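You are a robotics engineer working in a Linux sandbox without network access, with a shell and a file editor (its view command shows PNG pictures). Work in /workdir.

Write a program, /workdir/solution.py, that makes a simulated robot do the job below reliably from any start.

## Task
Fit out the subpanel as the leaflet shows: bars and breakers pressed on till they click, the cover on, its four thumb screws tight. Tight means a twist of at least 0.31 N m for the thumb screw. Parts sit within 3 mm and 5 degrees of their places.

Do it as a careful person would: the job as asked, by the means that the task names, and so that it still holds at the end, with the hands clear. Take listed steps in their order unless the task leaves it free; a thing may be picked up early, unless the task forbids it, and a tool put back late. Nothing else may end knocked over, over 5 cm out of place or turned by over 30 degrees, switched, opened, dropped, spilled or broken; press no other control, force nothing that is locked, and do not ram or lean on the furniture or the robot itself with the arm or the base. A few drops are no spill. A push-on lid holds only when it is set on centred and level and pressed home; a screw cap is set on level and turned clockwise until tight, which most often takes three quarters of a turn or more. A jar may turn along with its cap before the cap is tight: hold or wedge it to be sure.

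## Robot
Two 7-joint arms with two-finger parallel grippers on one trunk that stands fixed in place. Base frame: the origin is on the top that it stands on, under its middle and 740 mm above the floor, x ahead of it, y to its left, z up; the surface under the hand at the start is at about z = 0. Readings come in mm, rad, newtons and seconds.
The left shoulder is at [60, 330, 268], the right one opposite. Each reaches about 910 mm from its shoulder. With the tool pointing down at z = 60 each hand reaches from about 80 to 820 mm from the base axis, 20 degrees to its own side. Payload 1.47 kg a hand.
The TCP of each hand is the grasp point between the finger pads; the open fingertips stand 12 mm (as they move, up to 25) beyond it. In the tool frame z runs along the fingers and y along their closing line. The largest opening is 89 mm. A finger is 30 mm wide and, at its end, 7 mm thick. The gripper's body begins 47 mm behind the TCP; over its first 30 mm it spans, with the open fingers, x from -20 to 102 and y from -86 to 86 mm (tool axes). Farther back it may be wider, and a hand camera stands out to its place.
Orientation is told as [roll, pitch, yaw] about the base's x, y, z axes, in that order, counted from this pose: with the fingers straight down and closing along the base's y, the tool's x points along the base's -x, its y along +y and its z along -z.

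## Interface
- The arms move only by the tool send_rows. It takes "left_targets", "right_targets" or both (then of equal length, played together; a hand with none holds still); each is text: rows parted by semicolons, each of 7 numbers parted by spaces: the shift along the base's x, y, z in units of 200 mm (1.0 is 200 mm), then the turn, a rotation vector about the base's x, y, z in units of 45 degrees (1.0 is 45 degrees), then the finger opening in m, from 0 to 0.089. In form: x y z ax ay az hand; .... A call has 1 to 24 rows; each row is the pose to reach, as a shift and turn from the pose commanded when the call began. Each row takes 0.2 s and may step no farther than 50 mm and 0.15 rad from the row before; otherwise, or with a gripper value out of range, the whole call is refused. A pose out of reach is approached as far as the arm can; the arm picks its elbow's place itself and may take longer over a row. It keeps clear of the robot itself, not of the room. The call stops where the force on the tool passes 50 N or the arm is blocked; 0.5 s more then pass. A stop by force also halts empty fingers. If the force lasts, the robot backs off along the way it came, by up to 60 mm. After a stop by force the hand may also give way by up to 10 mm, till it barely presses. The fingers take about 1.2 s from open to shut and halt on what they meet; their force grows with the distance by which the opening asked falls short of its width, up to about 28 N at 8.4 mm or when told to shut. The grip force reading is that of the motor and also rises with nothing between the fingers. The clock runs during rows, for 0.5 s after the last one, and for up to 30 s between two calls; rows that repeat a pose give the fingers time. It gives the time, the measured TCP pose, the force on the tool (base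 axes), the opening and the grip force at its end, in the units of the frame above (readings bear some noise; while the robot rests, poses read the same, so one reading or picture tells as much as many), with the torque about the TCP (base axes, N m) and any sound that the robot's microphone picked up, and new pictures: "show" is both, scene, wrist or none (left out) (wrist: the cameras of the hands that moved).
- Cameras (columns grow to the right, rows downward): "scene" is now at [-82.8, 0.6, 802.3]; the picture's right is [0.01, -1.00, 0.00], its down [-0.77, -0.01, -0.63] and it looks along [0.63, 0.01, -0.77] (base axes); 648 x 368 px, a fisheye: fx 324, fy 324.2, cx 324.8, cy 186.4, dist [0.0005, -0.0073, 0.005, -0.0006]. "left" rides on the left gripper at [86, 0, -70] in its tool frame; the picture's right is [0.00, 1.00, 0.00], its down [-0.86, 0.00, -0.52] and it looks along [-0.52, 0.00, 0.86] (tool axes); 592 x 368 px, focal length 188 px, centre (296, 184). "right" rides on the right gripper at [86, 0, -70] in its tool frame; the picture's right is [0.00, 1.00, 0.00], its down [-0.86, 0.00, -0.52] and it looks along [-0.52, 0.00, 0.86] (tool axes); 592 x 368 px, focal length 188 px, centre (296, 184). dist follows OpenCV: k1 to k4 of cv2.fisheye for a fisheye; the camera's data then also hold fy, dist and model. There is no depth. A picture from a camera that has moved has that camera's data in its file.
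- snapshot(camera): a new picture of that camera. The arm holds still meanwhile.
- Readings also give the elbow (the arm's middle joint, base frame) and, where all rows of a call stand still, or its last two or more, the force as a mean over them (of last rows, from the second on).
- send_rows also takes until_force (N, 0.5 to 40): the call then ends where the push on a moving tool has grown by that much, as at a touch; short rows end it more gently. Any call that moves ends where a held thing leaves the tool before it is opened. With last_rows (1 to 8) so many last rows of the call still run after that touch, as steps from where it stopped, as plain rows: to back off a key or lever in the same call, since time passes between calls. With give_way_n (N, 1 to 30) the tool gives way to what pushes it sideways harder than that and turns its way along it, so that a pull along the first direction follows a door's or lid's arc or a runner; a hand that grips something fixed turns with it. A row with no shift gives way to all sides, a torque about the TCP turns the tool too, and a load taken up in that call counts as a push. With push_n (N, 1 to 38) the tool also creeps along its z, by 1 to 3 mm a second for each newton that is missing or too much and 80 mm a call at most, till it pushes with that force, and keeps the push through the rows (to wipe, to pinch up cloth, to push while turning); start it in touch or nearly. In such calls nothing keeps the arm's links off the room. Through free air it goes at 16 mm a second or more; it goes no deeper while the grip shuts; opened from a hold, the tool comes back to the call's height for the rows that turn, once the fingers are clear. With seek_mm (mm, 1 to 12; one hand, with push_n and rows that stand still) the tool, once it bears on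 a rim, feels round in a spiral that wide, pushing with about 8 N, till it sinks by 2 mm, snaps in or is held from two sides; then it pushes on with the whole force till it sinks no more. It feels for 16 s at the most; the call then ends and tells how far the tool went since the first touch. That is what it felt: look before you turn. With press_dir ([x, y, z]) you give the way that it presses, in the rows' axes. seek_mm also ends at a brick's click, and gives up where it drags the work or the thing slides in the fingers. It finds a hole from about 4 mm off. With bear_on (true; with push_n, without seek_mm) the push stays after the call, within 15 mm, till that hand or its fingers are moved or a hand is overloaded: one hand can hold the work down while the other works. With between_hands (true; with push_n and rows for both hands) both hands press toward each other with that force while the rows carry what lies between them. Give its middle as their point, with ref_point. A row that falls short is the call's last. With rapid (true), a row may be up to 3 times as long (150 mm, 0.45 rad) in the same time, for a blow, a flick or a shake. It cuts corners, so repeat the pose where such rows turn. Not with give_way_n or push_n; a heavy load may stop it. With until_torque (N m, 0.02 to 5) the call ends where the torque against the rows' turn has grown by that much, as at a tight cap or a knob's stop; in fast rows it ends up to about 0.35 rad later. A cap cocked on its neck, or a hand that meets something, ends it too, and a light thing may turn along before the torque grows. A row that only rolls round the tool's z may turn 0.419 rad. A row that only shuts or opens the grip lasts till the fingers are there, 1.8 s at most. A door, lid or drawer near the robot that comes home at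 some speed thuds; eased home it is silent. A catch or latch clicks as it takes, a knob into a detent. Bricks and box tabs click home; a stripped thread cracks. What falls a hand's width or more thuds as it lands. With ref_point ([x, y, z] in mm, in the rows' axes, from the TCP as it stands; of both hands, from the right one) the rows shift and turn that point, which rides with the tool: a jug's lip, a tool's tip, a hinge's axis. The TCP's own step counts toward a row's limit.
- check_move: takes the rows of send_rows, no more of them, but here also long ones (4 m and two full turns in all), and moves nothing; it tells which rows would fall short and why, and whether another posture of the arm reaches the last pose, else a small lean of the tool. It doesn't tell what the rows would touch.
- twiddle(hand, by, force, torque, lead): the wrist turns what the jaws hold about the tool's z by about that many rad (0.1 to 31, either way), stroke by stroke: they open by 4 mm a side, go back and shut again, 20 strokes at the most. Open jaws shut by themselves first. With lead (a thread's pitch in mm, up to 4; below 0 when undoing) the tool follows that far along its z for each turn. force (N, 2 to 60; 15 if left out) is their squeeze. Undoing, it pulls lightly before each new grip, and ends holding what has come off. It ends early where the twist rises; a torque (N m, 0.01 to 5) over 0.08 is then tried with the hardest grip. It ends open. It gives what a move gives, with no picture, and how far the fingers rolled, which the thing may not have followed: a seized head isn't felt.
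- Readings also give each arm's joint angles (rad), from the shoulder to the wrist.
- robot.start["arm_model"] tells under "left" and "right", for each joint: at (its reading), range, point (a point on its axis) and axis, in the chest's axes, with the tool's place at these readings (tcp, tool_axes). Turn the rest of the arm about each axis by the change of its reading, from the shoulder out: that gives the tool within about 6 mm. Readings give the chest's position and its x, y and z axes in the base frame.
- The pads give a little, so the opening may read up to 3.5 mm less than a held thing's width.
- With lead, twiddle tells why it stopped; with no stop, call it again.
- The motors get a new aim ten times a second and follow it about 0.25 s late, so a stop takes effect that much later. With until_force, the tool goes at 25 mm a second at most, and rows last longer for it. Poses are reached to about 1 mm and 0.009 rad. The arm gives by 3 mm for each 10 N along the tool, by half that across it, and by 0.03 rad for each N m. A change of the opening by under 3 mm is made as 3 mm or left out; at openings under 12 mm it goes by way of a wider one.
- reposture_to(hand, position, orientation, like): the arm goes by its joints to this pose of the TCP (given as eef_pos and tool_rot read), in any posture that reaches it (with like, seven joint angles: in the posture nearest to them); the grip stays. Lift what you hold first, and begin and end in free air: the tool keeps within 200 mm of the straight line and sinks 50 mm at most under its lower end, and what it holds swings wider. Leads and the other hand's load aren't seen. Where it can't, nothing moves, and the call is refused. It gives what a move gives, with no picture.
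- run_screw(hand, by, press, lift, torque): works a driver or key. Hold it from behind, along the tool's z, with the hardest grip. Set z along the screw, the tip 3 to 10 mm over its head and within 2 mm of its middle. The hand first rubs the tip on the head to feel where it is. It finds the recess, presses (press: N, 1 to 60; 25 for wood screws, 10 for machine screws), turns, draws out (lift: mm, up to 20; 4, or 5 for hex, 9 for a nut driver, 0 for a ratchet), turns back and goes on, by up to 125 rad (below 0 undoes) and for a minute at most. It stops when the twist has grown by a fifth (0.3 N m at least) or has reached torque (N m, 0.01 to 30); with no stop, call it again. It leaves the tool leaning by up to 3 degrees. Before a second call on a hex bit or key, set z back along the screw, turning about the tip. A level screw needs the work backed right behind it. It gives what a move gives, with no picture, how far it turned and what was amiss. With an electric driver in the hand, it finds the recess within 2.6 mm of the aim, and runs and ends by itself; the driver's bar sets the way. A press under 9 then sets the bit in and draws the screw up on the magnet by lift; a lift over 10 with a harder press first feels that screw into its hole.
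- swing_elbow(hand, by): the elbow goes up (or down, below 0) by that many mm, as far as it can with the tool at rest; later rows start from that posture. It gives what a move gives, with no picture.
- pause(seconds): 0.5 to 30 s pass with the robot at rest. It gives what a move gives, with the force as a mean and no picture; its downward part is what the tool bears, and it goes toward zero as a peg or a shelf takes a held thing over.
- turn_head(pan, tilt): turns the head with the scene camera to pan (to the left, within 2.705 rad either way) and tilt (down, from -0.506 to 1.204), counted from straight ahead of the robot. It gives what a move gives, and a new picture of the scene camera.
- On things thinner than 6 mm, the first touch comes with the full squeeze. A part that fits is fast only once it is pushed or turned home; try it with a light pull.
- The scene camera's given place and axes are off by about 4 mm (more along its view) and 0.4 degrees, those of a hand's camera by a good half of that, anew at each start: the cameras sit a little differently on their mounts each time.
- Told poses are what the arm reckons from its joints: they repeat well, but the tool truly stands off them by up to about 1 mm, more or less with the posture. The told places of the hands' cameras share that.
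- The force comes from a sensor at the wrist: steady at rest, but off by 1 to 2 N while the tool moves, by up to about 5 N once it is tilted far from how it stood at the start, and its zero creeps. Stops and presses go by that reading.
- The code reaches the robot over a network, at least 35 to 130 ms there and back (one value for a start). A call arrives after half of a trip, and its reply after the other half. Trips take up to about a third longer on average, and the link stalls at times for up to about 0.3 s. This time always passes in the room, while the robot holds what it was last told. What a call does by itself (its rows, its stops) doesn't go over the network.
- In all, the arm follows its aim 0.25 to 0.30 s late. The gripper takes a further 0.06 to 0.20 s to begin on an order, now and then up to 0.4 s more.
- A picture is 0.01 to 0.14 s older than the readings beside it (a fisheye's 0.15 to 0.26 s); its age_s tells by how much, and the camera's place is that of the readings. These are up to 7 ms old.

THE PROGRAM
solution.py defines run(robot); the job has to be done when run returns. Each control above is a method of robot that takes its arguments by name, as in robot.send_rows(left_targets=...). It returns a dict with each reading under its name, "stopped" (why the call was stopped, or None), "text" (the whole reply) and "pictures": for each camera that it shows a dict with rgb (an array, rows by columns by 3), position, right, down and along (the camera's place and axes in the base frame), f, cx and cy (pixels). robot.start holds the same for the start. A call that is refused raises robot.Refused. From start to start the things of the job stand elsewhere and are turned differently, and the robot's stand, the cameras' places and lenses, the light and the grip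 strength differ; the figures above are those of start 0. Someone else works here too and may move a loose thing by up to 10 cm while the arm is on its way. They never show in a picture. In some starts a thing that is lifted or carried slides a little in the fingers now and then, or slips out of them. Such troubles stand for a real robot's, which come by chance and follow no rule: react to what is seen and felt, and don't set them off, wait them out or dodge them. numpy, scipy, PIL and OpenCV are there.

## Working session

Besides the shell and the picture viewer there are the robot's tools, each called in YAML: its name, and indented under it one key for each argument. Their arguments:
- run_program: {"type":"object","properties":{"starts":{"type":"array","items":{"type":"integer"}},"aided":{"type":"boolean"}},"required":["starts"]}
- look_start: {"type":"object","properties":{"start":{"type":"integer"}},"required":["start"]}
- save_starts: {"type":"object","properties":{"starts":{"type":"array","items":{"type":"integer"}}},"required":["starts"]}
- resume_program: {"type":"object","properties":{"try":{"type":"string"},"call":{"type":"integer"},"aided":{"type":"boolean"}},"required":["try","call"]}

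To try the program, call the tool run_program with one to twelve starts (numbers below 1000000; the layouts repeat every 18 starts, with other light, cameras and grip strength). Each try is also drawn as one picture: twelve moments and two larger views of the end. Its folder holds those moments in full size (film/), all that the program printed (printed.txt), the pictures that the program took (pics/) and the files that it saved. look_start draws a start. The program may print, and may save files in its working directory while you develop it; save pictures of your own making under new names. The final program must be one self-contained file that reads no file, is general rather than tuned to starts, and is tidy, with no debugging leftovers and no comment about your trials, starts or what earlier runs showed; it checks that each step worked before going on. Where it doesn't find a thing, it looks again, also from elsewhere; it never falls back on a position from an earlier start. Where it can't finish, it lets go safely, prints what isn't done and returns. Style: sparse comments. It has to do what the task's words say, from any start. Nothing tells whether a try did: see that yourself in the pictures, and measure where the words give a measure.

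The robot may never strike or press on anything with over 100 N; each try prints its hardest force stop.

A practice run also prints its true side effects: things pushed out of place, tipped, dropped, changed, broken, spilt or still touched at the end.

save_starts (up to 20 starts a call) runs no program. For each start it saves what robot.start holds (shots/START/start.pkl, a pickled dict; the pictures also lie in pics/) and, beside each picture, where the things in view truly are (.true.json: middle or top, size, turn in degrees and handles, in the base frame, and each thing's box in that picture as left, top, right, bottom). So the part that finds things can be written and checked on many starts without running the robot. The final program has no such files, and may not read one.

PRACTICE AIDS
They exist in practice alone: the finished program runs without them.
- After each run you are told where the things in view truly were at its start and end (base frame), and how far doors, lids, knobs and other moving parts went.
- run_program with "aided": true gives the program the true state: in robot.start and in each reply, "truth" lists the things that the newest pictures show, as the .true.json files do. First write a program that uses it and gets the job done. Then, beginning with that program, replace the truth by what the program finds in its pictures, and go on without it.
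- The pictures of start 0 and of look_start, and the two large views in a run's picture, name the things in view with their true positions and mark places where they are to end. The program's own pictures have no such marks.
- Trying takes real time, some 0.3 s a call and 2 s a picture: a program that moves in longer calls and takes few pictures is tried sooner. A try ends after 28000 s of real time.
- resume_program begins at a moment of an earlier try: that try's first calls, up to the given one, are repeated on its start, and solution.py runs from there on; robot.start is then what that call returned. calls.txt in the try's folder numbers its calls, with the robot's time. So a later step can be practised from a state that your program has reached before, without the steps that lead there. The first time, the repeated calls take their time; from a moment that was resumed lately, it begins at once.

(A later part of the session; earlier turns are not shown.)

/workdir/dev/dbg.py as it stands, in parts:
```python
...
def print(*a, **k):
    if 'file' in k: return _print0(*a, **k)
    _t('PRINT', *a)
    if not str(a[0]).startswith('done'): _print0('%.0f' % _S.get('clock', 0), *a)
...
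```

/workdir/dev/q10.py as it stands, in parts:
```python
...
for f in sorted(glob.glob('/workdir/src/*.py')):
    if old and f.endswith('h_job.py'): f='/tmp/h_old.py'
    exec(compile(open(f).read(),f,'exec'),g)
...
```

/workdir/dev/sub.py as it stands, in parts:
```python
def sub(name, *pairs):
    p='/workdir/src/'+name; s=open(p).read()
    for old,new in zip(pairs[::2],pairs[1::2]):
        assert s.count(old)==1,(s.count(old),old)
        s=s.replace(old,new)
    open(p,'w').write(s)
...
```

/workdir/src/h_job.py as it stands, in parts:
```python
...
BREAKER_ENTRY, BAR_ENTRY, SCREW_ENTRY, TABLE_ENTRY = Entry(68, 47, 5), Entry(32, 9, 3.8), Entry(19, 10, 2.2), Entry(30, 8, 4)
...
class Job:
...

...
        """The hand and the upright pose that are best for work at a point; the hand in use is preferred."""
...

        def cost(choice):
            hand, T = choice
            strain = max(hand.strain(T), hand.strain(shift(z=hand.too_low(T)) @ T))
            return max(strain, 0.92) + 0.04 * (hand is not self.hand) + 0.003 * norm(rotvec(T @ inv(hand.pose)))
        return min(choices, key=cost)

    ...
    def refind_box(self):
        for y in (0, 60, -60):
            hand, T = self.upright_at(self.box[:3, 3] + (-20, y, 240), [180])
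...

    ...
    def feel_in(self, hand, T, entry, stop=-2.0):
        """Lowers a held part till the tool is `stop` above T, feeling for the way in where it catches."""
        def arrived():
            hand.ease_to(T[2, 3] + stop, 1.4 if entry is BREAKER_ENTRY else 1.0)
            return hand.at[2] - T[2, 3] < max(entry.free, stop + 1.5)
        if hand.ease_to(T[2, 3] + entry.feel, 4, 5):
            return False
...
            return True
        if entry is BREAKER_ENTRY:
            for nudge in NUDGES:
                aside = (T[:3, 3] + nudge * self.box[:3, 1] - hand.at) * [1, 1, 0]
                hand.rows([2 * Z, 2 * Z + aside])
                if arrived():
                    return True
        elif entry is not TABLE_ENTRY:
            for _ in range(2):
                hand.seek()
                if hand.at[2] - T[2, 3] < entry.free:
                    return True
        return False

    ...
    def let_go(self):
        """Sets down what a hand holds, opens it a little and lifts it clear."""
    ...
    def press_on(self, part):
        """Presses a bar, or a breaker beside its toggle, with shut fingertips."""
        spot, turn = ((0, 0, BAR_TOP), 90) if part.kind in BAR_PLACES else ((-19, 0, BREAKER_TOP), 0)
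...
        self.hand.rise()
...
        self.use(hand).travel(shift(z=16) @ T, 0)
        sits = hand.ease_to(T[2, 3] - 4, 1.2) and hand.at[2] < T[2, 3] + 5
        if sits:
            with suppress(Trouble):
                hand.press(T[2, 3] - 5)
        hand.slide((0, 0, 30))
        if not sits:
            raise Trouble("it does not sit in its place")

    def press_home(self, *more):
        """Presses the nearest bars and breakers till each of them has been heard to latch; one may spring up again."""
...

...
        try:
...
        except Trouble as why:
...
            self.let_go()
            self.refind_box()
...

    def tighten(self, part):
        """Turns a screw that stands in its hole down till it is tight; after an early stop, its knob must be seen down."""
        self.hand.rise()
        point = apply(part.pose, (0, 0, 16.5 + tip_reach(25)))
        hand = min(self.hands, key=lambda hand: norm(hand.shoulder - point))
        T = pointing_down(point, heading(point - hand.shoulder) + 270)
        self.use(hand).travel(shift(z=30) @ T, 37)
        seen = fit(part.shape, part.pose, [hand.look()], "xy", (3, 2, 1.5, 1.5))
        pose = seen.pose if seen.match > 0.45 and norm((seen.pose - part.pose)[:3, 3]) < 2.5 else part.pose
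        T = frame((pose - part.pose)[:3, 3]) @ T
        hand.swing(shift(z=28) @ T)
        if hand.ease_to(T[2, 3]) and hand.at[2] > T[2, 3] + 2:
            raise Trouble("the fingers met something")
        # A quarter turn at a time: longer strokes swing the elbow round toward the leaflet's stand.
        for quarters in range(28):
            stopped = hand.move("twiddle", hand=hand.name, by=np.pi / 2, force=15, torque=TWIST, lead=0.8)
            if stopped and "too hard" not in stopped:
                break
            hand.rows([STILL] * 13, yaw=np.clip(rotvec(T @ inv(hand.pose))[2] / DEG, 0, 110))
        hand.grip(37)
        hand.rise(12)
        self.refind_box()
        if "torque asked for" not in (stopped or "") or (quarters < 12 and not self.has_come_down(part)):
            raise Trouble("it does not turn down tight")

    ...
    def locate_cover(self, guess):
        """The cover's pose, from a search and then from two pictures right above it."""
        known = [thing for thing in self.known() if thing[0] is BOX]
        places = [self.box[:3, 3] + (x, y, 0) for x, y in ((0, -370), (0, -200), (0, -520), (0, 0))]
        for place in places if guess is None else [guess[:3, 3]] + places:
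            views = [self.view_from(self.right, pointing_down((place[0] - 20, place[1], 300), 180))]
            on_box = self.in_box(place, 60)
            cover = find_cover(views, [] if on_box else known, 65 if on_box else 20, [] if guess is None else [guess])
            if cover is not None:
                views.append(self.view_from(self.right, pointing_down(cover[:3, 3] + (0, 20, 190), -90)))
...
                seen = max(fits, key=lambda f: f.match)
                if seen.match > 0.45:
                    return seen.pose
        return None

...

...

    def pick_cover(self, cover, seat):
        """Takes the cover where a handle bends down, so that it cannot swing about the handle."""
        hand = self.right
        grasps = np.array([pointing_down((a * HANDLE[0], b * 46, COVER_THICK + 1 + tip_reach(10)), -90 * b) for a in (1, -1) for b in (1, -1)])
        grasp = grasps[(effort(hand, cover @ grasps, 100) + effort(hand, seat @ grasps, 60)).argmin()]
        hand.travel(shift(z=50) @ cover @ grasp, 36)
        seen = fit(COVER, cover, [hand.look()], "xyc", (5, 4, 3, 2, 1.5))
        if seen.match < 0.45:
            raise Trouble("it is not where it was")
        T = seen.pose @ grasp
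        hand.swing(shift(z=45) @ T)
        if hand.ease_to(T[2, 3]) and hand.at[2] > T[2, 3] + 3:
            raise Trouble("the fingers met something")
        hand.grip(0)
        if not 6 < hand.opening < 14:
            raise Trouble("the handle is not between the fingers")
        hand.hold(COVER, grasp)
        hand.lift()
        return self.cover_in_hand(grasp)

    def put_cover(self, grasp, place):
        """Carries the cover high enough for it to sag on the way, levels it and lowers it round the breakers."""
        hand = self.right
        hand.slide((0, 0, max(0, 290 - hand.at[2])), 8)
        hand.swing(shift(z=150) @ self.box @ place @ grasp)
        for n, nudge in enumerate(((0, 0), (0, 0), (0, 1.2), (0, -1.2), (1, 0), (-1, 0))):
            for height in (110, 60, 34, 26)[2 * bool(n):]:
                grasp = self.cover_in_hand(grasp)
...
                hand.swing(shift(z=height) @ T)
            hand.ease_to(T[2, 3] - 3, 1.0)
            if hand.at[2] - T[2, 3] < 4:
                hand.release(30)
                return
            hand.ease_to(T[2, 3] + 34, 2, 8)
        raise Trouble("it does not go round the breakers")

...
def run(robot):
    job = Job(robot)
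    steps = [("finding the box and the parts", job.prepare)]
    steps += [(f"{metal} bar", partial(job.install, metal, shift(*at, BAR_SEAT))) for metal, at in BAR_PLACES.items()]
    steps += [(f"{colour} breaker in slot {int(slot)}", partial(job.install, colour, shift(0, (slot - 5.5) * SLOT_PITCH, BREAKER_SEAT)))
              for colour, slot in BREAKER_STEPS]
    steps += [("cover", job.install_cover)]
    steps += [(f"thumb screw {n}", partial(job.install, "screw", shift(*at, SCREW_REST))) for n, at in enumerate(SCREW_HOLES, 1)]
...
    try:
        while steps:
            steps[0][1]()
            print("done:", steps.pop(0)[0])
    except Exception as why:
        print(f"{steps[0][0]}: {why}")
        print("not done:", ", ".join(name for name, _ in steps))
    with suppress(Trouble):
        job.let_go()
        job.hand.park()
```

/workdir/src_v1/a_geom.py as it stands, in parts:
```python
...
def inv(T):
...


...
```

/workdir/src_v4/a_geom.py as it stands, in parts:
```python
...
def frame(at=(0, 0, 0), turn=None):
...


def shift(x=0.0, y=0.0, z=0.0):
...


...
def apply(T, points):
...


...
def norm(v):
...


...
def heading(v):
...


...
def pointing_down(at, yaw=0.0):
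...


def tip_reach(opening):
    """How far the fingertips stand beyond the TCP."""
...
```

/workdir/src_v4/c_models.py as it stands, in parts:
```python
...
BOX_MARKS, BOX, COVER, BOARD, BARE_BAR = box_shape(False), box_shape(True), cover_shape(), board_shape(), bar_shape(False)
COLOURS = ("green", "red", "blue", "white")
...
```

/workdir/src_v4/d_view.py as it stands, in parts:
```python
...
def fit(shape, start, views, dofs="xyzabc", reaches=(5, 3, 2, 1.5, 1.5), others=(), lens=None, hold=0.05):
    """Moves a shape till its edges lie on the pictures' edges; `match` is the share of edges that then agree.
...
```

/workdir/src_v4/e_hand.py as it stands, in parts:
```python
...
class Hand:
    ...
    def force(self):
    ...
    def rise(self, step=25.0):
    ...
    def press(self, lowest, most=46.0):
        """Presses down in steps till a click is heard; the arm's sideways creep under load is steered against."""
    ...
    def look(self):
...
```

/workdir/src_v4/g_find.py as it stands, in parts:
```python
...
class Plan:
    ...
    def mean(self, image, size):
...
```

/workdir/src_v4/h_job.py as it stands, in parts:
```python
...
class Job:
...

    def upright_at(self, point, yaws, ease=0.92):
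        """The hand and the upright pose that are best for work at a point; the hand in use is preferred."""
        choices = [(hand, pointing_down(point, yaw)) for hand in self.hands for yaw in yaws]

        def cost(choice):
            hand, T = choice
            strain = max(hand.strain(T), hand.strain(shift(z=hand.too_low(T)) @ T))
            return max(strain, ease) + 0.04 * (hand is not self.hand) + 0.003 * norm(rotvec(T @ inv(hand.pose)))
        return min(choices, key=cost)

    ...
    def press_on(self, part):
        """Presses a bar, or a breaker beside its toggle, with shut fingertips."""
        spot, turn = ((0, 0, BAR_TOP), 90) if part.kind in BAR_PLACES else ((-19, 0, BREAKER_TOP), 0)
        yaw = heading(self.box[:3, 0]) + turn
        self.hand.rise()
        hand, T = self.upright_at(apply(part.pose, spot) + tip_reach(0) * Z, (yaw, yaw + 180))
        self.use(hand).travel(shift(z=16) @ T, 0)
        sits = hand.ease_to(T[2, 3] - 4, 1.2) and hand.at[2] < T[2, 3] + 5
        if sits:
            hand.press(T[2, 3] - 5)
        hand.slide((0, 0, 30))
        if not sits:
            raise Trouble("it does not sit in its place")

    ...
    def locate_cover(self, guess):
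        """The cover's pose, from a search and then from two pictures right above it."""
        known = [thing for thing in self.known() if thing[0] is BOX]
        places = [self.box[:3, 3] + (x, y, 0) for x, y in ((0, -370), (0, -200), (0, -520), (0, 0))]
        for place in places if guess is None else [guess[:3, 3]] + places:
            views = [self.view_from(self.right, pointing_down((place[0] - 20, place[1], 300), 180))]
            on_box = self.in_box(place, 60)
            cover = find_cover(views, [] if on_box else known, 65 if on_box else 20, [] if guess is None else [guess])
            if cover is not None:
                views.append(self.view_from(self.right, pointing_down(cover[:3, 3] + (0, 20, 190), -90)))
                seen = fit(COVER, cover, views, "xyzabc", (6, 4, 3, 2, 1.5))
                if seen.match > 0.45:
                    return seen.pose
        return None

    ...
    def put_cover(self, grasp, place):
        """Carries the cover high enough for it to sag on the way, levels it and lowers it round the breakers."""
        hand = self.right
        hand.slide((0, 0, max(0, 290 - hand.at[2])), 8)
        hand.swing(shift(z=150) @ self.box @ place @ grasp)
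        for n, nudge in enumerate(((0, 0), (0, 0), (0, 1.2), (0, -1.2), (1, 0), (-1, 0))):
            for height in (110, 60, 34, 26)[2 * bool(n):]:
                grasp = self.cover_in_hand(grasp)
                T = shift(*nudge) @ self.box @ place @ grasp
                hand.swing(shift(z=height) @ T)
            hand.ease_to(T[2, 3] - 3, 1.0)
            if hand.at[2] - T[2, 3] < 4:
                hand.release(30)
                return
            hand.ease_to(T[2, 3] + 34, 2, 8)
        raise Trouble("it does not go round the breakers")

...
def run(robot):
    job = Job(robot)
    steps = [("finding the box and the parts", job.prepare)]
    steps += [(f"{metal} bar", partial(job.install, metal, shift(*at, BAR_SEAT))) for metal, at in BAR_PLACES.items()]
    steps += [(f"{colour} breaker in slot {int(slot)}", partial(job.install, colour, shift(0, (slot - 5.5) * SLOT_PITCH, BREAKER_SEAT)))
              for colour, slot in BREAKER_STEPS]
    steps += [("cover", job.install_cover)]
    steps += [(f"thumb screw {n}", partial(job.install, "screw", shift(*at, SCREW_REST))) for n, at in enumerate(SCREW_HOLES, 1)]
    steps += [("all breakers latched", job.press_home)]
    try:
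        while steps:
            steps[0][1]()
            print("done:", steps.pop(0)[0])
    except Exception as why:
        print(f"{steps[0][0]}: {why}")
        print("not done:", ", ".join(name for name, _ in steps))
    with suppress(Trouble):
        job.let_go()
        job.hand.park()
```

```bash
cd /workdir; grep -n "upright_at(" src/*.py | cut -c1-170; grep -c "row_offset\|check_latches" src/h_job.py; python3 - <<'EOF'
import sys; sys.path.insert(0,'dev')
from sub import *
sub('h_job.py',
'''    def upright_at(self, point, yaws, ease=0.92):
        """The hand and the upright pose that are best for work at a point; the hand in use is preferred."""
        choices = [(hand, pointing_down(point, yaw)) for hand in self.hands for yaw in yaws]
''','''    def upright_at(self, point, yaws, hands=None):
        """The hand and the upright pose that are best for work at a point; the hand in use is preferred."""
        choices = [(hand, pointing_down(point, yaw)) for hand in hands or self.hands for yaw in yaws]
''',
'''max(strain, ease) + 0.04''','''max(strain, 0.92) + 0.04''',
'''        if arrived():
            return True
        if entry is BREAKER_ENTRY:
''','''        # A screw may stop on the lip of its hole, just short of its place, and would topple from there.
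        if arrived() and entry is not SCREW_ENTRY:
            return True
        if entry is BREAKER_ENTRY:
''',
'''        yaw = heading(self.box[:3, 0]) + turn
        self.hand.rise()
        hand, T = self.upright_at(apply(part.pose, spot) + tip_reach(0) * Z, (yaw, yaw + 180))
''','''        point, yaw = apply(part.pose, spot) + tip_reach(0) * Z, heading(self.box[:3, 0]) + turn
        self.hand.rise()
        # An outstretched arm stalls short of the full force.
        near = min(self.hands, key=lambda hand: norm(hand.shoulder - point) - 200 * (hand is self.hand))
        hand, T = self.upright_at(point, (yaw, yaw + 180), [near])
''',
'''        if sits:
            hand.press(T[2, 3] - 5)
''','''        if sits:
            with suppress(Trouble):
                hand.press(T[2, 3] - 5)
''',
'''    def tighten(self, part):
''','''    def check_latches(self):
        try:
            self.press_home()
        except Trouble as why:
            print(f"breakers: {why}; trying again")
            self.let_go()
            self.refind_box()
            self.press_home()

    def tighten(self, part):
''',
'''("all breakers latched", job.press_home)''','''("all breakers latched", job.check_latches)''',
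'''                seen = fit(COVER, cover, views, "xyzabc", (6, 4, 3, 2, 1.5))
''','''                fitted = [(part.shape, part.pose) for part in self.fitted]
                fits = [fit(COVER, cover, views, "xyzabc", (6, 4, 3, 2, 1.5), fitted)]
                fits += [] if guess is None else [fit(COVER, guess, views, "xyzabc", (2, 1.5, 1.5), fitted)]
                seen = max(fits, key=lambda f: f.match)
''',
'''    def pick_cover(self, cover, seat):
''','''    def breakers_offset(self, grasp):
        """How far off their expected places the breakers show through the held cover's window."""
        view, offsets = self.right.look(), []
        breakers = [part for part in self.fitted if part.kind in COLOURS]
        for part in sorted(breakers, key=lambda part: norm(part.middle - view.eye))[:3]:
            others = [(other.shape, other.pose) for other in breakers if other is not part] + [(COVER, view.tool @ inv(grasp))]
            seen = fit(part.shape, part.pose, [view], "xy", (3, 2, 1.5, 1.5), others)
            offsets += [(seen.pose - part.pose)[:3, 3]] * (seen.match > 0.45)
        return np.mean(offsets, 0) if offsets else np.zeros(3)

    def pick_cover(self, cover, seat):
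''',
'''                T = shift(*nudge) @ self.box @ place @ grasp
''','''                offset = self.breakers_offset(grasp) if height < 30 else 0
                T = frame(offset + np.array([*nudge, 0])) @ self.box @ place @ grasp
''')
EOF
dev/build.sh; diff <(cat src_v4/h_job.py) src/h_job.py | grep -c '^[<>]'; grep -n "def frame" -A8 src/a_geom.py; dev/tr.sh 033_start153 1020 1043 all | sed 's/ J \[.*//' | cut -c1-260 | tail -7
```

```text
src/h_job.py:44:    def upright_at(self, point, yaws, ease=0.92):
src/h_job.py:148:            hand, T = self.upright_at(self.box[:3, 3] + (-20, y, 240), [180])
src/h_job.py:155:        hand, _ = self.upright_at(point + 60 * Z, [180])
src/h_job.py:197:            view = self.view_from(*self.upright_at(lookout, [180]))
src/h_job.py:338:        hand, T = self.upright_at(apply(self.box, (0, side * (BOX_HALF[1] + 16), 42 + tip_reach(0))), (yaw, yaw + 180))
src/h_job.py:493:        hand, T = self.upright_at(apply(part.pose, spot) + tip_reach(0) * Z, (yaw, yaw + 180))
0
47
20:def frame(at=(0, 0, 0), turn=None):
21-    T = np.eye(4)
22-    T[:3, 3] = at
23-    if turn is not None:
24-        T[:3, :3] = Rotation.from_rotvec(np.array(turn, float)).as_matrix()
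25-    return T
26-
27-
28-def shift(x=0.0, y=0.0, z=0.0):
1026 #481 fit track_box d [-0.6 -0.4 0 ] turn [0 0 0.1] m 0.91
1027 #482  l swing<aim<put<bring_nearer [ 413.6 -169.3 110.1] ln [0 0] yaw -120 F [0.2 0.5 0.8] op 24.4
1028 #483  l ease_to<feel_in<put<bring_nearer [ 413.7 -169.4 100.8] ln [0 0] yaw -120 F [0 0.3 0.6] op 24.4
1030 #484  l ease_to<arrived<feel_in<put [ 413.7 -169.4 97.7] ln [0 0] yaw -120 F [-0.1 0.7 1.4] T [-90 0 -10] op 24.4 @8 TOUCH
1040 #485  l seek<feel_in<put<bring_nearer [ 413.3 -167.5 92.9] ln [0 0] yaw -120 F [ 0.5 -0.2 1.6] T [-40 -40 -10] op 24.4 the left tool went since the first touch: [-0.5, 2.1, -4.9] @2 it 
1041 #486  l grip<release<put<bring_nearer [ 413.3 -167.5 92.8] ln [0 0] yaw -120 F [-0.2 0.1 0.9] op 34.4
1042 #487  l rise<tighten [ 413.2 -167.1 128 ] ln [0 0] yaw -120 F [-0.2 0.4 0.3] op 34.4
```

```bash
cd /workdir && ls && wc -l src/*.py solution.py && cat dev/build.sh && ls runs | tail -20
```

```text
__pycache__
dev
pics
runs
shots
solution.py
src
src_v1
src_v2
src_v3
src_v4
start0
trace.txt
v
   122 src/a_geom.py
   115 src/b_shape.py
   143 src/c_models.py
   205 src/d_view.py
   242 src/e_hand.py
   210 src/f_plan.py
   438 src/g_find.py
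   704 src/h_job.py
  2179 solution.py
  4358 total
#!/bin/bash
# build.sh [extra dev files]
cd /workdir; cat src/*.py "$@" > solution.py; python3 -m py_compile solution.py
039_start1001
039_start1002
039_start1003
039_start1004
039_start1005
039_start1006
039_start1007
039_start1008
039_start1009
039_start1010
039_start1011
040_start1004
040_start1008
040_start1009
040_start1010
040_start202
040_start203
040_start204
040_start205
041_start170
```

```bash
cd /workdir && cat src/h_job.py
```

```text
# ---------------------------------------------------------------- the job

class Entry(NamedTuple):
    """Heights above a part's place: where to look, where to start feeling, and where it may be let go."""
    look: float
    feel: float
    free: float


BREAKER_ENTRY, BAR_ENTRY, SCREW_ENTRY, TABLE_ENTRY = Entry(68, 47, 5), Entry(32, 9, 3.8), Entry(19, 10, 2.2), Entry(30, 8, 4)
NUDGES = (0.9, -0.9, 1.8, -1.8, 0, 2.7, -2.7)
COUNTS = {"green": 1, "red": 3, "blue": 3, "white": 2, "screw": 4, "copper": 1, "silver": 1}
TWIST = 0.39
LOWEST_EYE = BOX_TOP + 55
LOOKOUTS = [(-130, -80), (-130, 80), (-130, 330)] + [(x, y) for x in (-30, 130) for y in (-520, -300, -80, 80, 330, 560)]


class Job:
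    def __init__(self, robot):
        self.shared = shared = dict(robot.start, latched=0)
        self.left, self.right = self.hands = [Hand(robot, name, shared) for name in ("left", "right")]
        self.hand = self.left
        self.box = self.board = self.cover = None
        self.board_pushed, self.gap_widened = np.zeros(3), False
        self.loose, self.fitted = [], []

    def known(self, but=None):
        things = [(BOX, self.box), (BOARD, self.board), (COVER, self.cover)]
        things += [(part.shape, part.pose) for part in self.fitted + self.loose if part is not but]
        return [(shape, T) for shape, T in things if T is not None]

    def missing(self, kind):
        return COUNTS[kind] - sum(part.kind == kind for part in self.fitted + self.loose)

    def use(self, hand):
        for other in self.hands:
            if other is not hand:
                other.park()
        self.hand = hand
        return hand

    def upright_at(self, point, yaws, hands=None):
        """The hand and the upright pose that are best for work at a point; the hand in use is preferred."""
        choices = [(hand, pointing_down(point, yaw)) for hand in hands or self.hands for yaw in yaws]

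        def cost(choice):
            hand, T = choice
            strain = max(hand.strain(T), hand.strain(shift(z=hand.too_low(T)) @ T))
            return max(strain, 0.92) + 0.04 * (hand is not self.hand) + 0.003 * norm(rotvec(T @ inv(hand.pose)))
        return min(choices, key=cost)

    def view_from(self, hand, T):
        self.use(hand).travel(hand.within_reach(T), 89)
        return hand.look()

    # ------------------------------------------------------------ finding

    def prepare(self):
        self.right.unwind()
        self.left.unwind()
        for y in (60, -140, 260):
            overview = self.view_from(self.left, pointing_down((520, y, 330), 180))
            self.box = find_box(overview)
            if self.box is not None:
                break
        else:
            raise Trouble("the box was not found")
        self.calibrate(self.right)
        self.calibrate(self.left)
        views = [overview]
        for y in (330, 200, 460):
            views.append(self.view_from(self.left, pointing_down((560, self.box[1, 3] + y, 330), 180)))
            self.board = find_board(views, self.known())
            if self.board is not None:
                self.survey()
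                return
        raise Trouble("the board with the parts was not found")

    def calibrate(self, hand):
        """Finds a hand camera's errors from several pictures of the empty box."""
        views = []
        for yaw, x, y, z, lean in ((180, -30, 0, 200, 0), (180, 10, 0, 150, 20), (90, 0, 40, 200, 0), (90, 0, 0, 130, 0), (30, 30, 0, 200, 0)):
            T = frame(self.box[:3, 3]) @ pointing_down((x, y * hand.side, z), yaw * hand.side) @ spin(Y, -lean)
            views.append(self.view_from(hand, T))
        found = fit(BOX_MARKS, self.box, views, "xyc", (10, 8, 6, 4, 3), lens=hand.lens)
        found = fit(BOX, found.pose, views, "xyc", (3, 2, 1.5, 1.5), lens=hand.lens)
        if found.match < 0.5:
            raise Trouble(f"the {hand.name} camera does not make out the box")
        self.box = found.pose
        balance(views, self.box)

    def survey(self, keep=None):
        """Looks the board over and lists the loose parts anew."""
        places = ((-60, 0, 200, 180), (80, 130, 190, 180), (80, -110, 190, 180), (110, -60, 190, 90))
        views = [self.view_from(self.left, frame(self.board[:3, 3]) @ pointing_down(place[:3], place[3])) for place in places]
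        before, self.loose = self.loose, [part for part in self.loose if part is keep or self.in_box(part.middle)]
        levels = Relief(self.known()).levels
        for kind in COUNTS:
            if kind == "screw":
                board = find_board(views[:3], [thing for thing in self.known() if thing[0] is not BOARD])
                self.board = self.board if board is None else board
            count = self.missing(kind)
            if count > 0:
                self.loose += [Part(kind, f.pose, kind in COLOURS and f.match > 0.55 and f.pose[2, 2] > 0.999)
                               for f in find_parts(kind, count, views, self.known(), levels, self.board[:3, 3])]
        for part in before:
            # One that is gone from its place may lie toppled close by, in the way of the fingers.
            if self.missing(part.kind) and all(norm(other.middle - part.middle) > 15 for other in self.loose):
                self.inspect(part.kind, part.middle, part.pose)

    def in_box(self, point, margin=0.0):
        return bool((abs(apply(inv(self.box), point)[:2]) < BOX_HALF + margin).all())

    def on_board(self, point):
        return point[2] > BOARD_TOP - 1 and bool((abs(apply(inv(self.board), point)[:2]) < BOARD_HALF + 25).all())

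    def track_box(self, view, wide=False, more=()):
        """Follows the box, with all that is in it, to where a picture shows it."""
        def contents(T):
            return [(part.shape, T @ inv(start) @ part.pose) for part in self.fitted] + [(part.shape, part.pose) for part in more]

        def seen_at(T):
            return fit(shape, T, [view], "xyc", (3, 2, 1.5, 1.5), contents(T))

        if view.eye[2] < LOWEST_EYE:
            return True
        shape, start = (BOX, self.box) if self.cover is None else (COVER, self.cover)
        seen = seen_at(start)
        if wide or seen.match < 0.6:
            places = itertools.product((-75, 0, 75), (-75, 0, 75), range(-16, 17, 2)) if wide else [(0, 0, 0)]
            guesses = [start @ shift(x, y) @ spin(Z, yaw) for x, y, yaw in places]
            T = best_fit(shape, guesses, [view], 38 if wide else 6, "xyc", others=contents(start)).pose
            # The long edges fit anywhere along their length.
            slid = max((seen_at(T @ shift(y=y)) for y in (range(-96, 97, 6) if wide else [0])), key=lambda f: f.evidence)
            seen = max(seen, seen_at(slid.pose), key=lambda f: f.match)
        if seen.match < 0.4:
            return False
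        moved = seen.pose @ inv(start)
        for part in self.fitted + [part for part in self.loose if self.in_box(part.middle) and part not in more]:
            part.pose = moved @ part.pose
        self.box, self.cover = moved @ self.box, None if self.cover is None else seen.pose
        return True

    def refind_box(self):
        for y in (0, 60, -60):
            hand, T = self.upright_at(self.box[:3, 3] + (-20, y, 240), [180])
            if self.track_box(self.view_from(hand, T), wide=True):
                return
        raise Trouble("the box is not where it was")

    def close_views(self, point, known):
        """Pictures of a point, one after the other, from different sides on which nothing hides it."""
        hand, _ = self.upright_at(point + 60 * Z, [180])
        rim = point + np.array([(0, 0, 0), (10, 0, 0), (-10, 0, 0), (0, 10, 0), (0, -10, 0)])
        yaws = np.arange(0, 360, 30)
        poses = [hand.within_reach(pointing_down((*point[:2], max(point[2] + 75, 130)), yaw)) for yaw in yaws]
        costs = np.zeros(len(yaws))
        for k, T in enumerate(poses):
            eye = apply(T, (86, 0, -70))
            hidden = sum(shape.hides(apply(inv(P), eye), apply(inv(P), rim), -0.5).sum() for shape, P in nearby(known, point))
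            costs[k] = hidden + norm((T[:3, 3] - point)[:2]) / 40 + 50 * (hand.strain(T) > 1) + 0.1 * norm(rotvec(T @ inv(hand.pose)))
        for _ in range(4):
            k = costs.argmin()
            yield self.view_from(hand, poses[k])
            costs += np.interp(abs(wrap(yaws - yaws[k])), [0, 30, 60, 90, 120, 150], [20, 8, 4, 0, 0, 1])

    def inspect(self, kind, point, guess=None):
        """Looks closely for a part at or near a point; one that shows only at a distance is looked at again."""
        known = self.known()
        levels = Relief(known).levels
        for _ in range(2):
            shots, views = self.close_views(point, known), []
            for _ in range(2):
                views += itertools.islice(shots, 2)
                found = find_parts(kind, 1, views, known, levels, point, guess, self.in_box(point, 40))
                leaning = found and kind in BAR_PLACES and abs(found[0].pose[2, :3]).max() < 0.99
                if found and found[0].match > 0.6 and not leaning:
                    break
            else:
                found += find_tumbled(kind, views, known, point) if kind in COLOURS else []
            if not found:
                return None
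            part = Part(kind, max(found, key=lambda f: f.match).pose)
            if norm((part.middle - point)[:2]) < 35:
                break
            point, guess = part.middle, part.pose
        self.loose.append(part)
        return part

    def hunt(self, kind, point):
        """Searches the table and the box for a part, beginning near a point."""
        tried = []
        lookouts = [self.box[:3, 3] + (x, y, 210) for x, y in LOOKOUTS]
        for lookout in sorted(lookouts, key=lambda lookout: norm(lookout - point)):
            view = self.view_from(*self.upright_at(lookout, [180]))
            marks = sorted(seeds(kind, view, self.known(), self.in_box(lookout, 50)), key=lambda seed: -seed[0])
            fresh = (mark for _, mark, _ in marks if all(norm((mark - other)[:2]) > 45 for other in tried))
            for mark in itertools.islice(fresh, 2):
                tried.append(mark)
                with suppress(Trouble):
                    found = self.inspect(kind, mark)
                    if found:
                        return found
        return None

    def refind(self, part):
        """Looks for a part where it was last thought to be; if it is not there, things around it may have moved too."""
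        self.loose.remove(part)
        found = self.inspect(part.kind, part.middle, part.pose)
        if found and norm(found.middle - part.middle) < 12:
            found.failed, found.doubted = part.failed, part.doubted
        elif not found or self.on_board(found.middle):
            self.survey(keep=found)
            self.loose = [other for other in self.loose if other.sure or other.kind != part.kind or norm(other.middle - part.middle) > 8]
        return found or (self.hunt(part.kind, part.middle) if self.missing(part.kind) else None)

    def locate(self, kind, goal, part):
        """A loose part of this kind whose pose is known well, if possible the one last handled."""
        for again in range(4):
            if part not in self.loose:
                parts = [part for part in self.loose if part.kind == kind]
                part = min(parts, key=lambda p: norm(p.middle - goal[:3, 3]) + 50 * p.turns_needed, default=None)
            if part is None:
                if again:
                    self.widen_gap()
                self.survey()
                part = self.hunt(kind, self.board[:3, 3]) if all(other.kind != kind for other in self.loose) else None
            elif not part.sure:
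                part = self.refind(part)
            if part:
                return part
        return None

    # ------------------------------------------------------------ moving parts

    def free_holes(self):
        holes = [self.box @ shift(x, y, SCREW_REST) for x, y in SCREW_HOLES]
        return [T for T in holes if not any(part.is_at(T) for part in self.fitted + self.loose)]

    def resting_places(self, part, turns, relief, hand):
        """Poses on open ground near the board or the box where a part may be set down for this hand, with their costs."""
        grid = np.vstack([self.board[:3, 3] + [(x, y, 0) for x in range(-100, 141, 20) for y in range(-100, 241, 20)],
                          self.box[:3, 3] + [(150, y, 0) for y in range(-80, 161, 20)]])
        room = relief.room(grid) - (25 if part.kind == "screw" else 52)
        strain = hand.strain(np.array([pointing_down(point + 140 * Z, 180) for point in grid]))
        stretch = (np.linalg.norm((grid - hand.shoulder)[:, :2], axis=1) - 430).clip(0) / 10 * (turns > 0)
        costs = 0.1 * (60 - room).clip(0) + 3 * (-room).clip(0) + np.linalg.norm(grid - part.middle, axis=1) / 100 + stretch
        costs[(room < (0 if part.kind == "screw" else -24)) | (strain > 0.98)] = np.inf
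        targets, extras = [], []
        for _ in range(5):
            point, cost = grid[costs.argmin()], costs.min()
            costs[np.linalg.norm(grid - point, axis=1) < 70] = np.inf
            level = float(relief.height[relief.cells(point)])
            for rest, yaw in itertools.product(part.rests(turns) if cost < np.inf else [], range(0, 360, 15)):
                T = resting(part.shape, spin(Z, yaw) @ rest)
                T = frame((point - part.shape.middle(T)) * [1, 1, 0] + level * Z) @ T
                if relief.room(apply(T, part.shape.skin[0])).min() > 4:
                    targets.append(T)
                    extras.append(cost)
        if turns == 1 and targets:
            nexts = np.array([[axes(part.shape.middle(T) + 8 * Z, side * np.cross(T[:3, 2], Z), -Z - 1.2 * T[:3, 2]) @ shift(z=-22)
                               for T in targets] for side in (1, -1)])
            later = [effort(hand, poses, 90) + 50 * (relief.margins_kept(poses, body_points(40)) < 4) for poses in nexts]
            extras += np.min(later, 0).clip(0, 60) - 15
        return targets, extras

    def plan(self, part, goal):
        """A move straight to the goal or, failing that, to where the part can be taken better."""
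        others = self.known(but=part)
        here = Relief(others)
        yaws = range(0, 360, 15) if part.kind == "screw" else (0, 180) if part.kind in BAR_PLACES else (0,)
        finisher = min(self.hands, key=lambda hand: norm(hand.shoulder - goal[:3, 3]))
        options = []
        if part.kind not in COLOURS or angle(part.pose[:3, 2], Z) < 12:
            options.append((0, [goal @ spin(Z, yaw) for yaw in yaws], 0, here))
        if part.kind in COLOURS and options:
            # Between two neighbours the fingers cannot follow a breaker all the way: it slides down the last bit.
            options.append((12, [goal], 0, Relief([(shape, T if shape is BOX else shift(z=-MOST_DROP) @ T) for shape, T in others])))
        if part.kind == "screw" and not (part.turns_needed == 0 and self.in_box(part.middle)):
< truncated lines 282-415 >
...    """Sets a held part down at the move's target."""
        hand, target, in_box = move.hand, move.target, self.in_box(move.target[:3, 3])
        entry = SCREW_ENTRY if part.kind == "screw" else BAR_ENTRY if part.kind in BAR_PLACES else BREAKER_ENTRY
        entry, place, held, stop = entry if in_box else TABLE_ENTRY, inv(self.box) @ target, grasp, -2.0
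        hand.travel(shift(z=entry.look) @ target @ grasp)
        for first in (True, False):
            if in_box:
                target, held = self.aim(part, hand, place, grasp, entry.look, first)
            else:
                held = in_hand(part.kind, grasp, hand.look(), first)
                hand.swing(shift(z=entry.look) @ target @ held)
            T = target @ held
            if entry is BREAKER_ENTRY:
                stop = clearance(Relief([(other.shape, other.pose) for other in self.fitted]), T, move)
            seated = self.feel_in(hand, T, entry, stop)
            if seated or not hand.draw_out():
                hand.release(move.release)
                part.pose, part.sure, part.failed, part.doubted = target, in_box and seated, [], False
                return
            hand.ease_to(T[2, 3] + entry.look, 3, 8)
        raise Trouble("it does not go into its place")

    def carry(self, part, move):
        """Takes a part to the move's target or, failing that, back to where it was."""
        part.sure, hand = False, move.hand
        grasp = self.pick(part, move)
        origin = part.pose
        try:
            hand.lift()
            try:
                self.put(part, move, grasp)
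                # A bar that was turned over on the way is looked at again: it would fit its posts upside down too.
                part.sure &= part.kind not in BAR_PLACES or origin[2, 2] > 0.7
            except Slipped:
                raise
            except Trouble:
                part.pose = origin
                hand.travel(shift(z=20) @ origin @ grasp)
                in_hole = part.kind == "screw" and part.turns_needed == 0
                self.feel_in(hand, origin @ grasp, SCREW_ENTRY if in_hole else TABLE_ENTRY)
                hand.release(move.opening)
                raise
        except Slipped:
            part.pose, part.failed = hand.pose @ inv(grasp), []
            below = Relief(self.known(but=part)).levels(part.middle)[0]
            part.pose = shift(z=below - apply(part.pose, part.shape.points)[:, 2].min()) @ part.pose
            for other in self.loose:
                other.sure &= norm(other.middle - part.middle) > 110
            raise

    def bring_nearer(self, part, goal):
        move = self.plan(part, goal)
        cost = move.cost if move else np.inf
        if cost > AWKWARD and not part.is_at(goal) and self.push_free(part, goal, cost):
            return
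        if move:
            self.carry(part, move)
        elif not part.is_at(goal):
            if self.in_box(part.middle, 45) and not self.in_box(part.middle):
                self.widen_gap()
            raise Trouble("there is no room to grasp it")

    def let_go(self):
        """Sets down what a hand holds, opens it a little and lifts it clear."""
        hand = self.hand
        if len(hand.load):
            with suppress(Slipped):
                hand.ease_to(hand.at[2] - apply(hand.pose, hand.load)[:, 2].min(), 2)
        if hand.asked < 3 < hand.opening:
            hand.release(hand.opening + 6)
        hand.rise()

    # ------------------------------------------------------------ fastening

    def press_on(self, part):
        """Presses a bar, or a breaker beside its toggle, with shut fingertips."""
        spot, turn = ((0, 0, BAR_TOP), 90) if part.kind in BAR_PLACES else ((-19, 0, BREAKER_TOP), 0)
        point, yaw = apply(part.pose, spot) + tip_reach(0) * Z, heading(self.box[:3, 0]) + turn
        self.hand.rise()
        # An outstretched arm stalls short of the full force.
        near = min(self.hands, key=lambda hand: norm(hand.shoulder - point) - 200 * (hand is self.hand))
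        hand, T = self.upright_at(point, (yaw, yaw + 180), [near])
        self.use(hand).travel(shift(z=16) @ T, 0)
        sits = hand.ease_to(T[2, 3] - 4, 1.2) and hand.at[2] < T[2, 3] + 5
        if sits:
            with suppress(Trouble):
                hand.press(T[2, 3] - 5)
        hand.slide((0, 0, 30))
        if not sits:
            raise Trouble("it does not sit in its place")

    def press_home(self, *more):
        """Presses the nearest bars and breakers till each of them has been heard to latch; one may spring up again."""
        parts = [part for part in self.fitted + list(more) if part.kind != "screw"]
        centre = more[0].middle if more else self.hand.at
        for part in sorted(parts, key=lambda part: norm(part.middle - centre)):
            if self.shared["latched"] < len(parts) and (self.cover is None or part.kind in COLOURS):
                self.press_on(part)
        if self.shared["latched"] < len(parts):
            raise Trouble("it did not click")

    def check_latches(self):
        try:
            self.press_home()
        except Trouble as why:
            print(f"breakers: {why}; trying again")
            self.let_go()
            self.refind_box()
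            self.press_home()

    def tighten(self, part):
        """Turns a screw that stands in its hole down till it is tight; after an early stop, its knob must be seen down."""
        self.hand.rise()
        point = apply(part.pose, (0, 0, 16.5 + tip_reach(25)))
        hand = min(self.hands, key=lambda hand: norm(hand.shoulder - point))
        T = pointing_down(point, heading(point - hand.shoulder) + 270)
        self.use(hand).travel(shift(z=30) @ T, 37)
        seen = fit(part.shape, part.pose, [hand.look()], "xy", (3, 2, 1.5, 1.5))
        pose = seen.pose if seen.match > 0.45 and norm((seen.pose - part.pose)[:3, 3]) < 2.5 else part.pose
        T = frame((pose - part.pose)[:3, 3]) @ T
        hand.swing(shift(z=28) @ T)
        if hand.ease_to(T[2, 3]) and hand.at[2] > T[2, 3] + 2:
            raise Trouble("the fingers met something")
        # A quarter turn at a time: longer strokes swing the elbow round toward the leaflet's stand.
        for quarters in range(28):
            stopped = hand.move("twiddle", hand=hand.name, by=np.pi / 2, force=15, torque=TWIST, lead=0.8)
            if stopped and "too hard" not in stopped:
                break
            hand.rows([STILL] * 13, yaw=np.clip(rotvec(T @ inv(hand.pose))[2] / DEG, 0, 110))
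        hand.grip(37)
        hand.rise(12)
        self.refind_box()
        if "torque asked for" not in (stopped or "") or (quarters < 12 and not self.has_come_down(part)):
            raise Trouble("it does not turn down tight")

    def has_come_down(self, screw):
        views = list(itertools.islice(self.close_views(screw.middle, self.known(but=screw)), 2))
        return fit(screw.shape, shift(z=-1.5) @ screw.pose, views, "xyz", (4, 3, 2, 1.5, 1.5)).pose[2, 3] < SCREW_REST - 1.5

    def install(self, kind, place):
        """Brings a part of this kind to a place in the box and fastens it there."""
        part, misfit = None, False
        for _ in range(16):
            try:
                part = self.locate(kind, self.box @ place, part)
                if part is None:
                    break
                if misfit or not part.is_at(self.box @ place):
                    misfit = False
                    self.bring_nearer(part, self.box @ place)
                if part.sure and part.is_at(self.box @ place):
                    part.pose, part.sure, misfit = self.box @ place, False, True
                    self.tighten(part) if kind == "screw" else self.press_home(part)
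                    self.loose.remove(part)
                    self.fitted.append(part)
                    return
            except Trouble as why:
                print(f"{kind}: {why}; trying again")
                if part:
                    part.sure = False
                self.let_go()
                if self.in_box(self.hand.at, 30) or "box" in str(why):
                    self.refind_box()
        raise Trouble("it could not be fitted" if part else "it was not found")

    # ------------------------------------------------------------ the cover

    def locate_cover(self, guess):
        """The cover's pose, from a search and then from two pictures right above it."""
        known = [thing for thing in self.known() if thing[0] is BOX]
        places = [self.box[:3, 3] + (x, y, 0) for x, y in ((0, -370), (0, -200), (0, -520), (0, 0))]
        for place in places if guess is None else [guess[:3, 3]] + places:
            views = [self.view_from(self.right, pointing_down((place[0] - 20, place[1], 300), 180))]
            on_box = self.in_box(place, 60)
            cover = find_cover(views, [] if on_box else known, 65 if on_box else 20, [] if guess is None else [guess])
            if cover is not None:
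                views.append(self.view_from(self.right, pointing_down(cover[:3, 3] + (0, 20, 190), -90)))
                fitted = [(part.shape, part.pose) for part in self.fitted]
                fits = [fit(COVER, cover, views, "xyzabc", (6, 4, 3, 2, 1.5), fitted)]
                fits += [] if guess is None else [fit(COVER, guess, views, "xyzabc", (2, 1.5, 1.5), fitted)]
                seen = max(fits, key=lambda f: f.match)
                if seen.match > 0.45:
                    return seen.pose
        return None

    def cover_in_hand(self, grasp):
        """The tool's pose on the held cover, which may have sagged about the line between the pads."""
        def merit(seen):
            return seen.match - 0.015 * norm(apply(seen.pose @ grasp, pivot) - pivot)

        pivot = 15 * Z
        for least in (0.6, 0.55, 0.45):
            view = self.right.look()
            views = [view.within(view.tool)]
            sagged = [about(inv(grasp), pivot, spin(Y, sag)) for sag in range(-8, 49, 4)]
            rough = max((fit(COVER, T, views, "xyzabc", (8, 6, 4, 3, 2, 1.5)) for T in sagged), key=merit)
            seen = max((fit(COVER, rough.pose @ shift(y=y), views, "xyzabc", (5, 3, 2, 1.5)) for y in range(-16, 17, 4)), key=merit)
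            if seen.match > least:
                self.right.hold(COVER, inv(seen.pose))
                return inv(seen.pose)
        raise Trouble("it does not show in the hand")

    def breakers_offset(self, grasp):
        """How far off their expected places the breakers show through the held cover's window."""
        view, offsets = self.right.look(), []
        breakers = [part for part in self.fitted if part.kind in COLOURS]
        for part in sorted(breakers, key=lambda part: norm(part.middle - view.eye))[:3]:
            others = [(other.shape, other.pose) for other in breakers if other is not part] + [(COVER, view.tool @ inv(grasp))]
            seen = fit(part.shape, part.pose, [view], "xy", (3, 2, 1.5, 1.5), others)
            offsets += [(seen.pose - part.pose)[:3, 3]] * (seen.match > 0.45)
        return np.mean(offsets, 0) if offsets else np.zeros(3)

    def pick_cover(self, cover, seat):
        """Takes the cover where a handle bends down, so that it cannot swing about the handle."""
        hand = self.right
        grasps = np.array([pointing_down((a * HANDLE[0], b * 46, COVER_THICK + 1 + tip_reach(10)), -90 * b) for a in (1, -1) for b in (1, -1)])
        grasp = grasps[(effort(hand, cover @ grasps, 100) + effort(hand, seat @ grasps, 60)).argmin()]
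        hand.travel(shift(z=50) @ cover @ grasp, 36)
        seen = fit(COVER, cover, [hand.look()], "xyc", (5, 4, 3, 2, 1.5))
        if seen.match < 0.45:
            raise Trouble("it is not where it was")
        T = seen.pose @ grasp
        hand.swing(shift(z=45) @ T)
        if hand.ease_to(T[2, 3]) and hand.at[2] > T[2, 3] + 3:
            raise Trouble("the fingers met something")
        hand.grip(0)
        if not 6 < hand.opening < 14:
            raise Trouble("the handle is not between the fingers")
        hand.hold(COVER, grasp)
        hand.lift()
        return self.cover_in_hand(grasp)

    def put_cover(self, grasp, place):
        """Carries the cover high enough for it to sag on the way, levels it and lowers it round the breakers."""
        hand = self.right
        hand.slide((0, 0, max(0, 290 - hand.at[2])), 8)
        hand.swing(shift(z=150) @ self.box @ place @ grasp)
        for n, nudge in enumerate(((0, 0), (0, 0), (0, 1.2), (0, -1.2), (1, 0), (-1, 0))):
            for height in (110, 60, 34, 26)[2 * bool(n):]:
                grasp = self.cover_in_hand(grasp)
                offset = self.breakers_offset(grasp) if height < 30 else 0
                T = frame(offset + np.array([*nudge, 0])) @ self.box @ place @ grasp
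                hand.swing(shift(z=height) @ T)
            hand.ease_to(T[2, 3] - 3, 1.0)
            if hand.at[2] - T[2, 3] < 4:
                hand.release(30)
                return
            hand.ease_to(T[2, 3] + 34, 2, 8)
        raise Trouble("it does not go round the breakers")

    def install_cover(self):
        cover = None
        self.track_box(self.view_from(self.right, pointing_down(self.box[:3, 3] + (0, 20, 190), -90)))
        for _ in range(8):
            try:
                cover = self.locate_cover(cover)
                if cover is None:
                    break
                place = shift(z=BOX_TOP) @ spin(Z, 180 * (angle(self.box[:3, 0], cover[:3, 0]) > 90))
                seat = self.box @ place
                if abs(apply(cover, COVER.points) - apply(seat, COVER.points)).max() < 6:
                    self.cover = seat
                    return
                self.put_cover(self.pick_cover(cover, seat), place)
                cover = seat
            except Trouble as why:
                print(f"cover: {why}; trying again")
                self.let_go()
        raise Trouble("it could not be put on" if cover is not None else "it was not found")


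def run(robot):
    job = Job(robot)
    steps = [("finding the box and the parts", job.prepare)]
    steps += [(f"{metal} bar", partial(job.install, metal, shift(*at, BAR_SEAT))) for metal, at in BAR_PLACES.items()]
    steps += [(f"{colour} breaker in slot {int(slot)}", partial(job.install, colour, shift(0, (slot - 5.5) * SLOT_PITCH, BREAKER_SEAT)))
              for colour, slot in BREAKER_STEPS]
    steps += [("cover", job.install_cover)]
    steps += [(f"thumb screw {n}", partial(job.install, "screw", shift(*at, SCREW_REST))) for n, at in enumerate(SCREW_HOLES, 1)]
    steps += [("all breakers latched", job.check_latches)]
    try:
        while steps:
            steps[0][1]()
            print("done:", steps.pop(0)[0])
    except Exception as why:
        print(f"{steps[0][0]}: {why}")
        print("not done:", ", ".join(name for name, _ in steps))
    with suppress(Trouble):
        job.let_go()
        job.hand.park()
```

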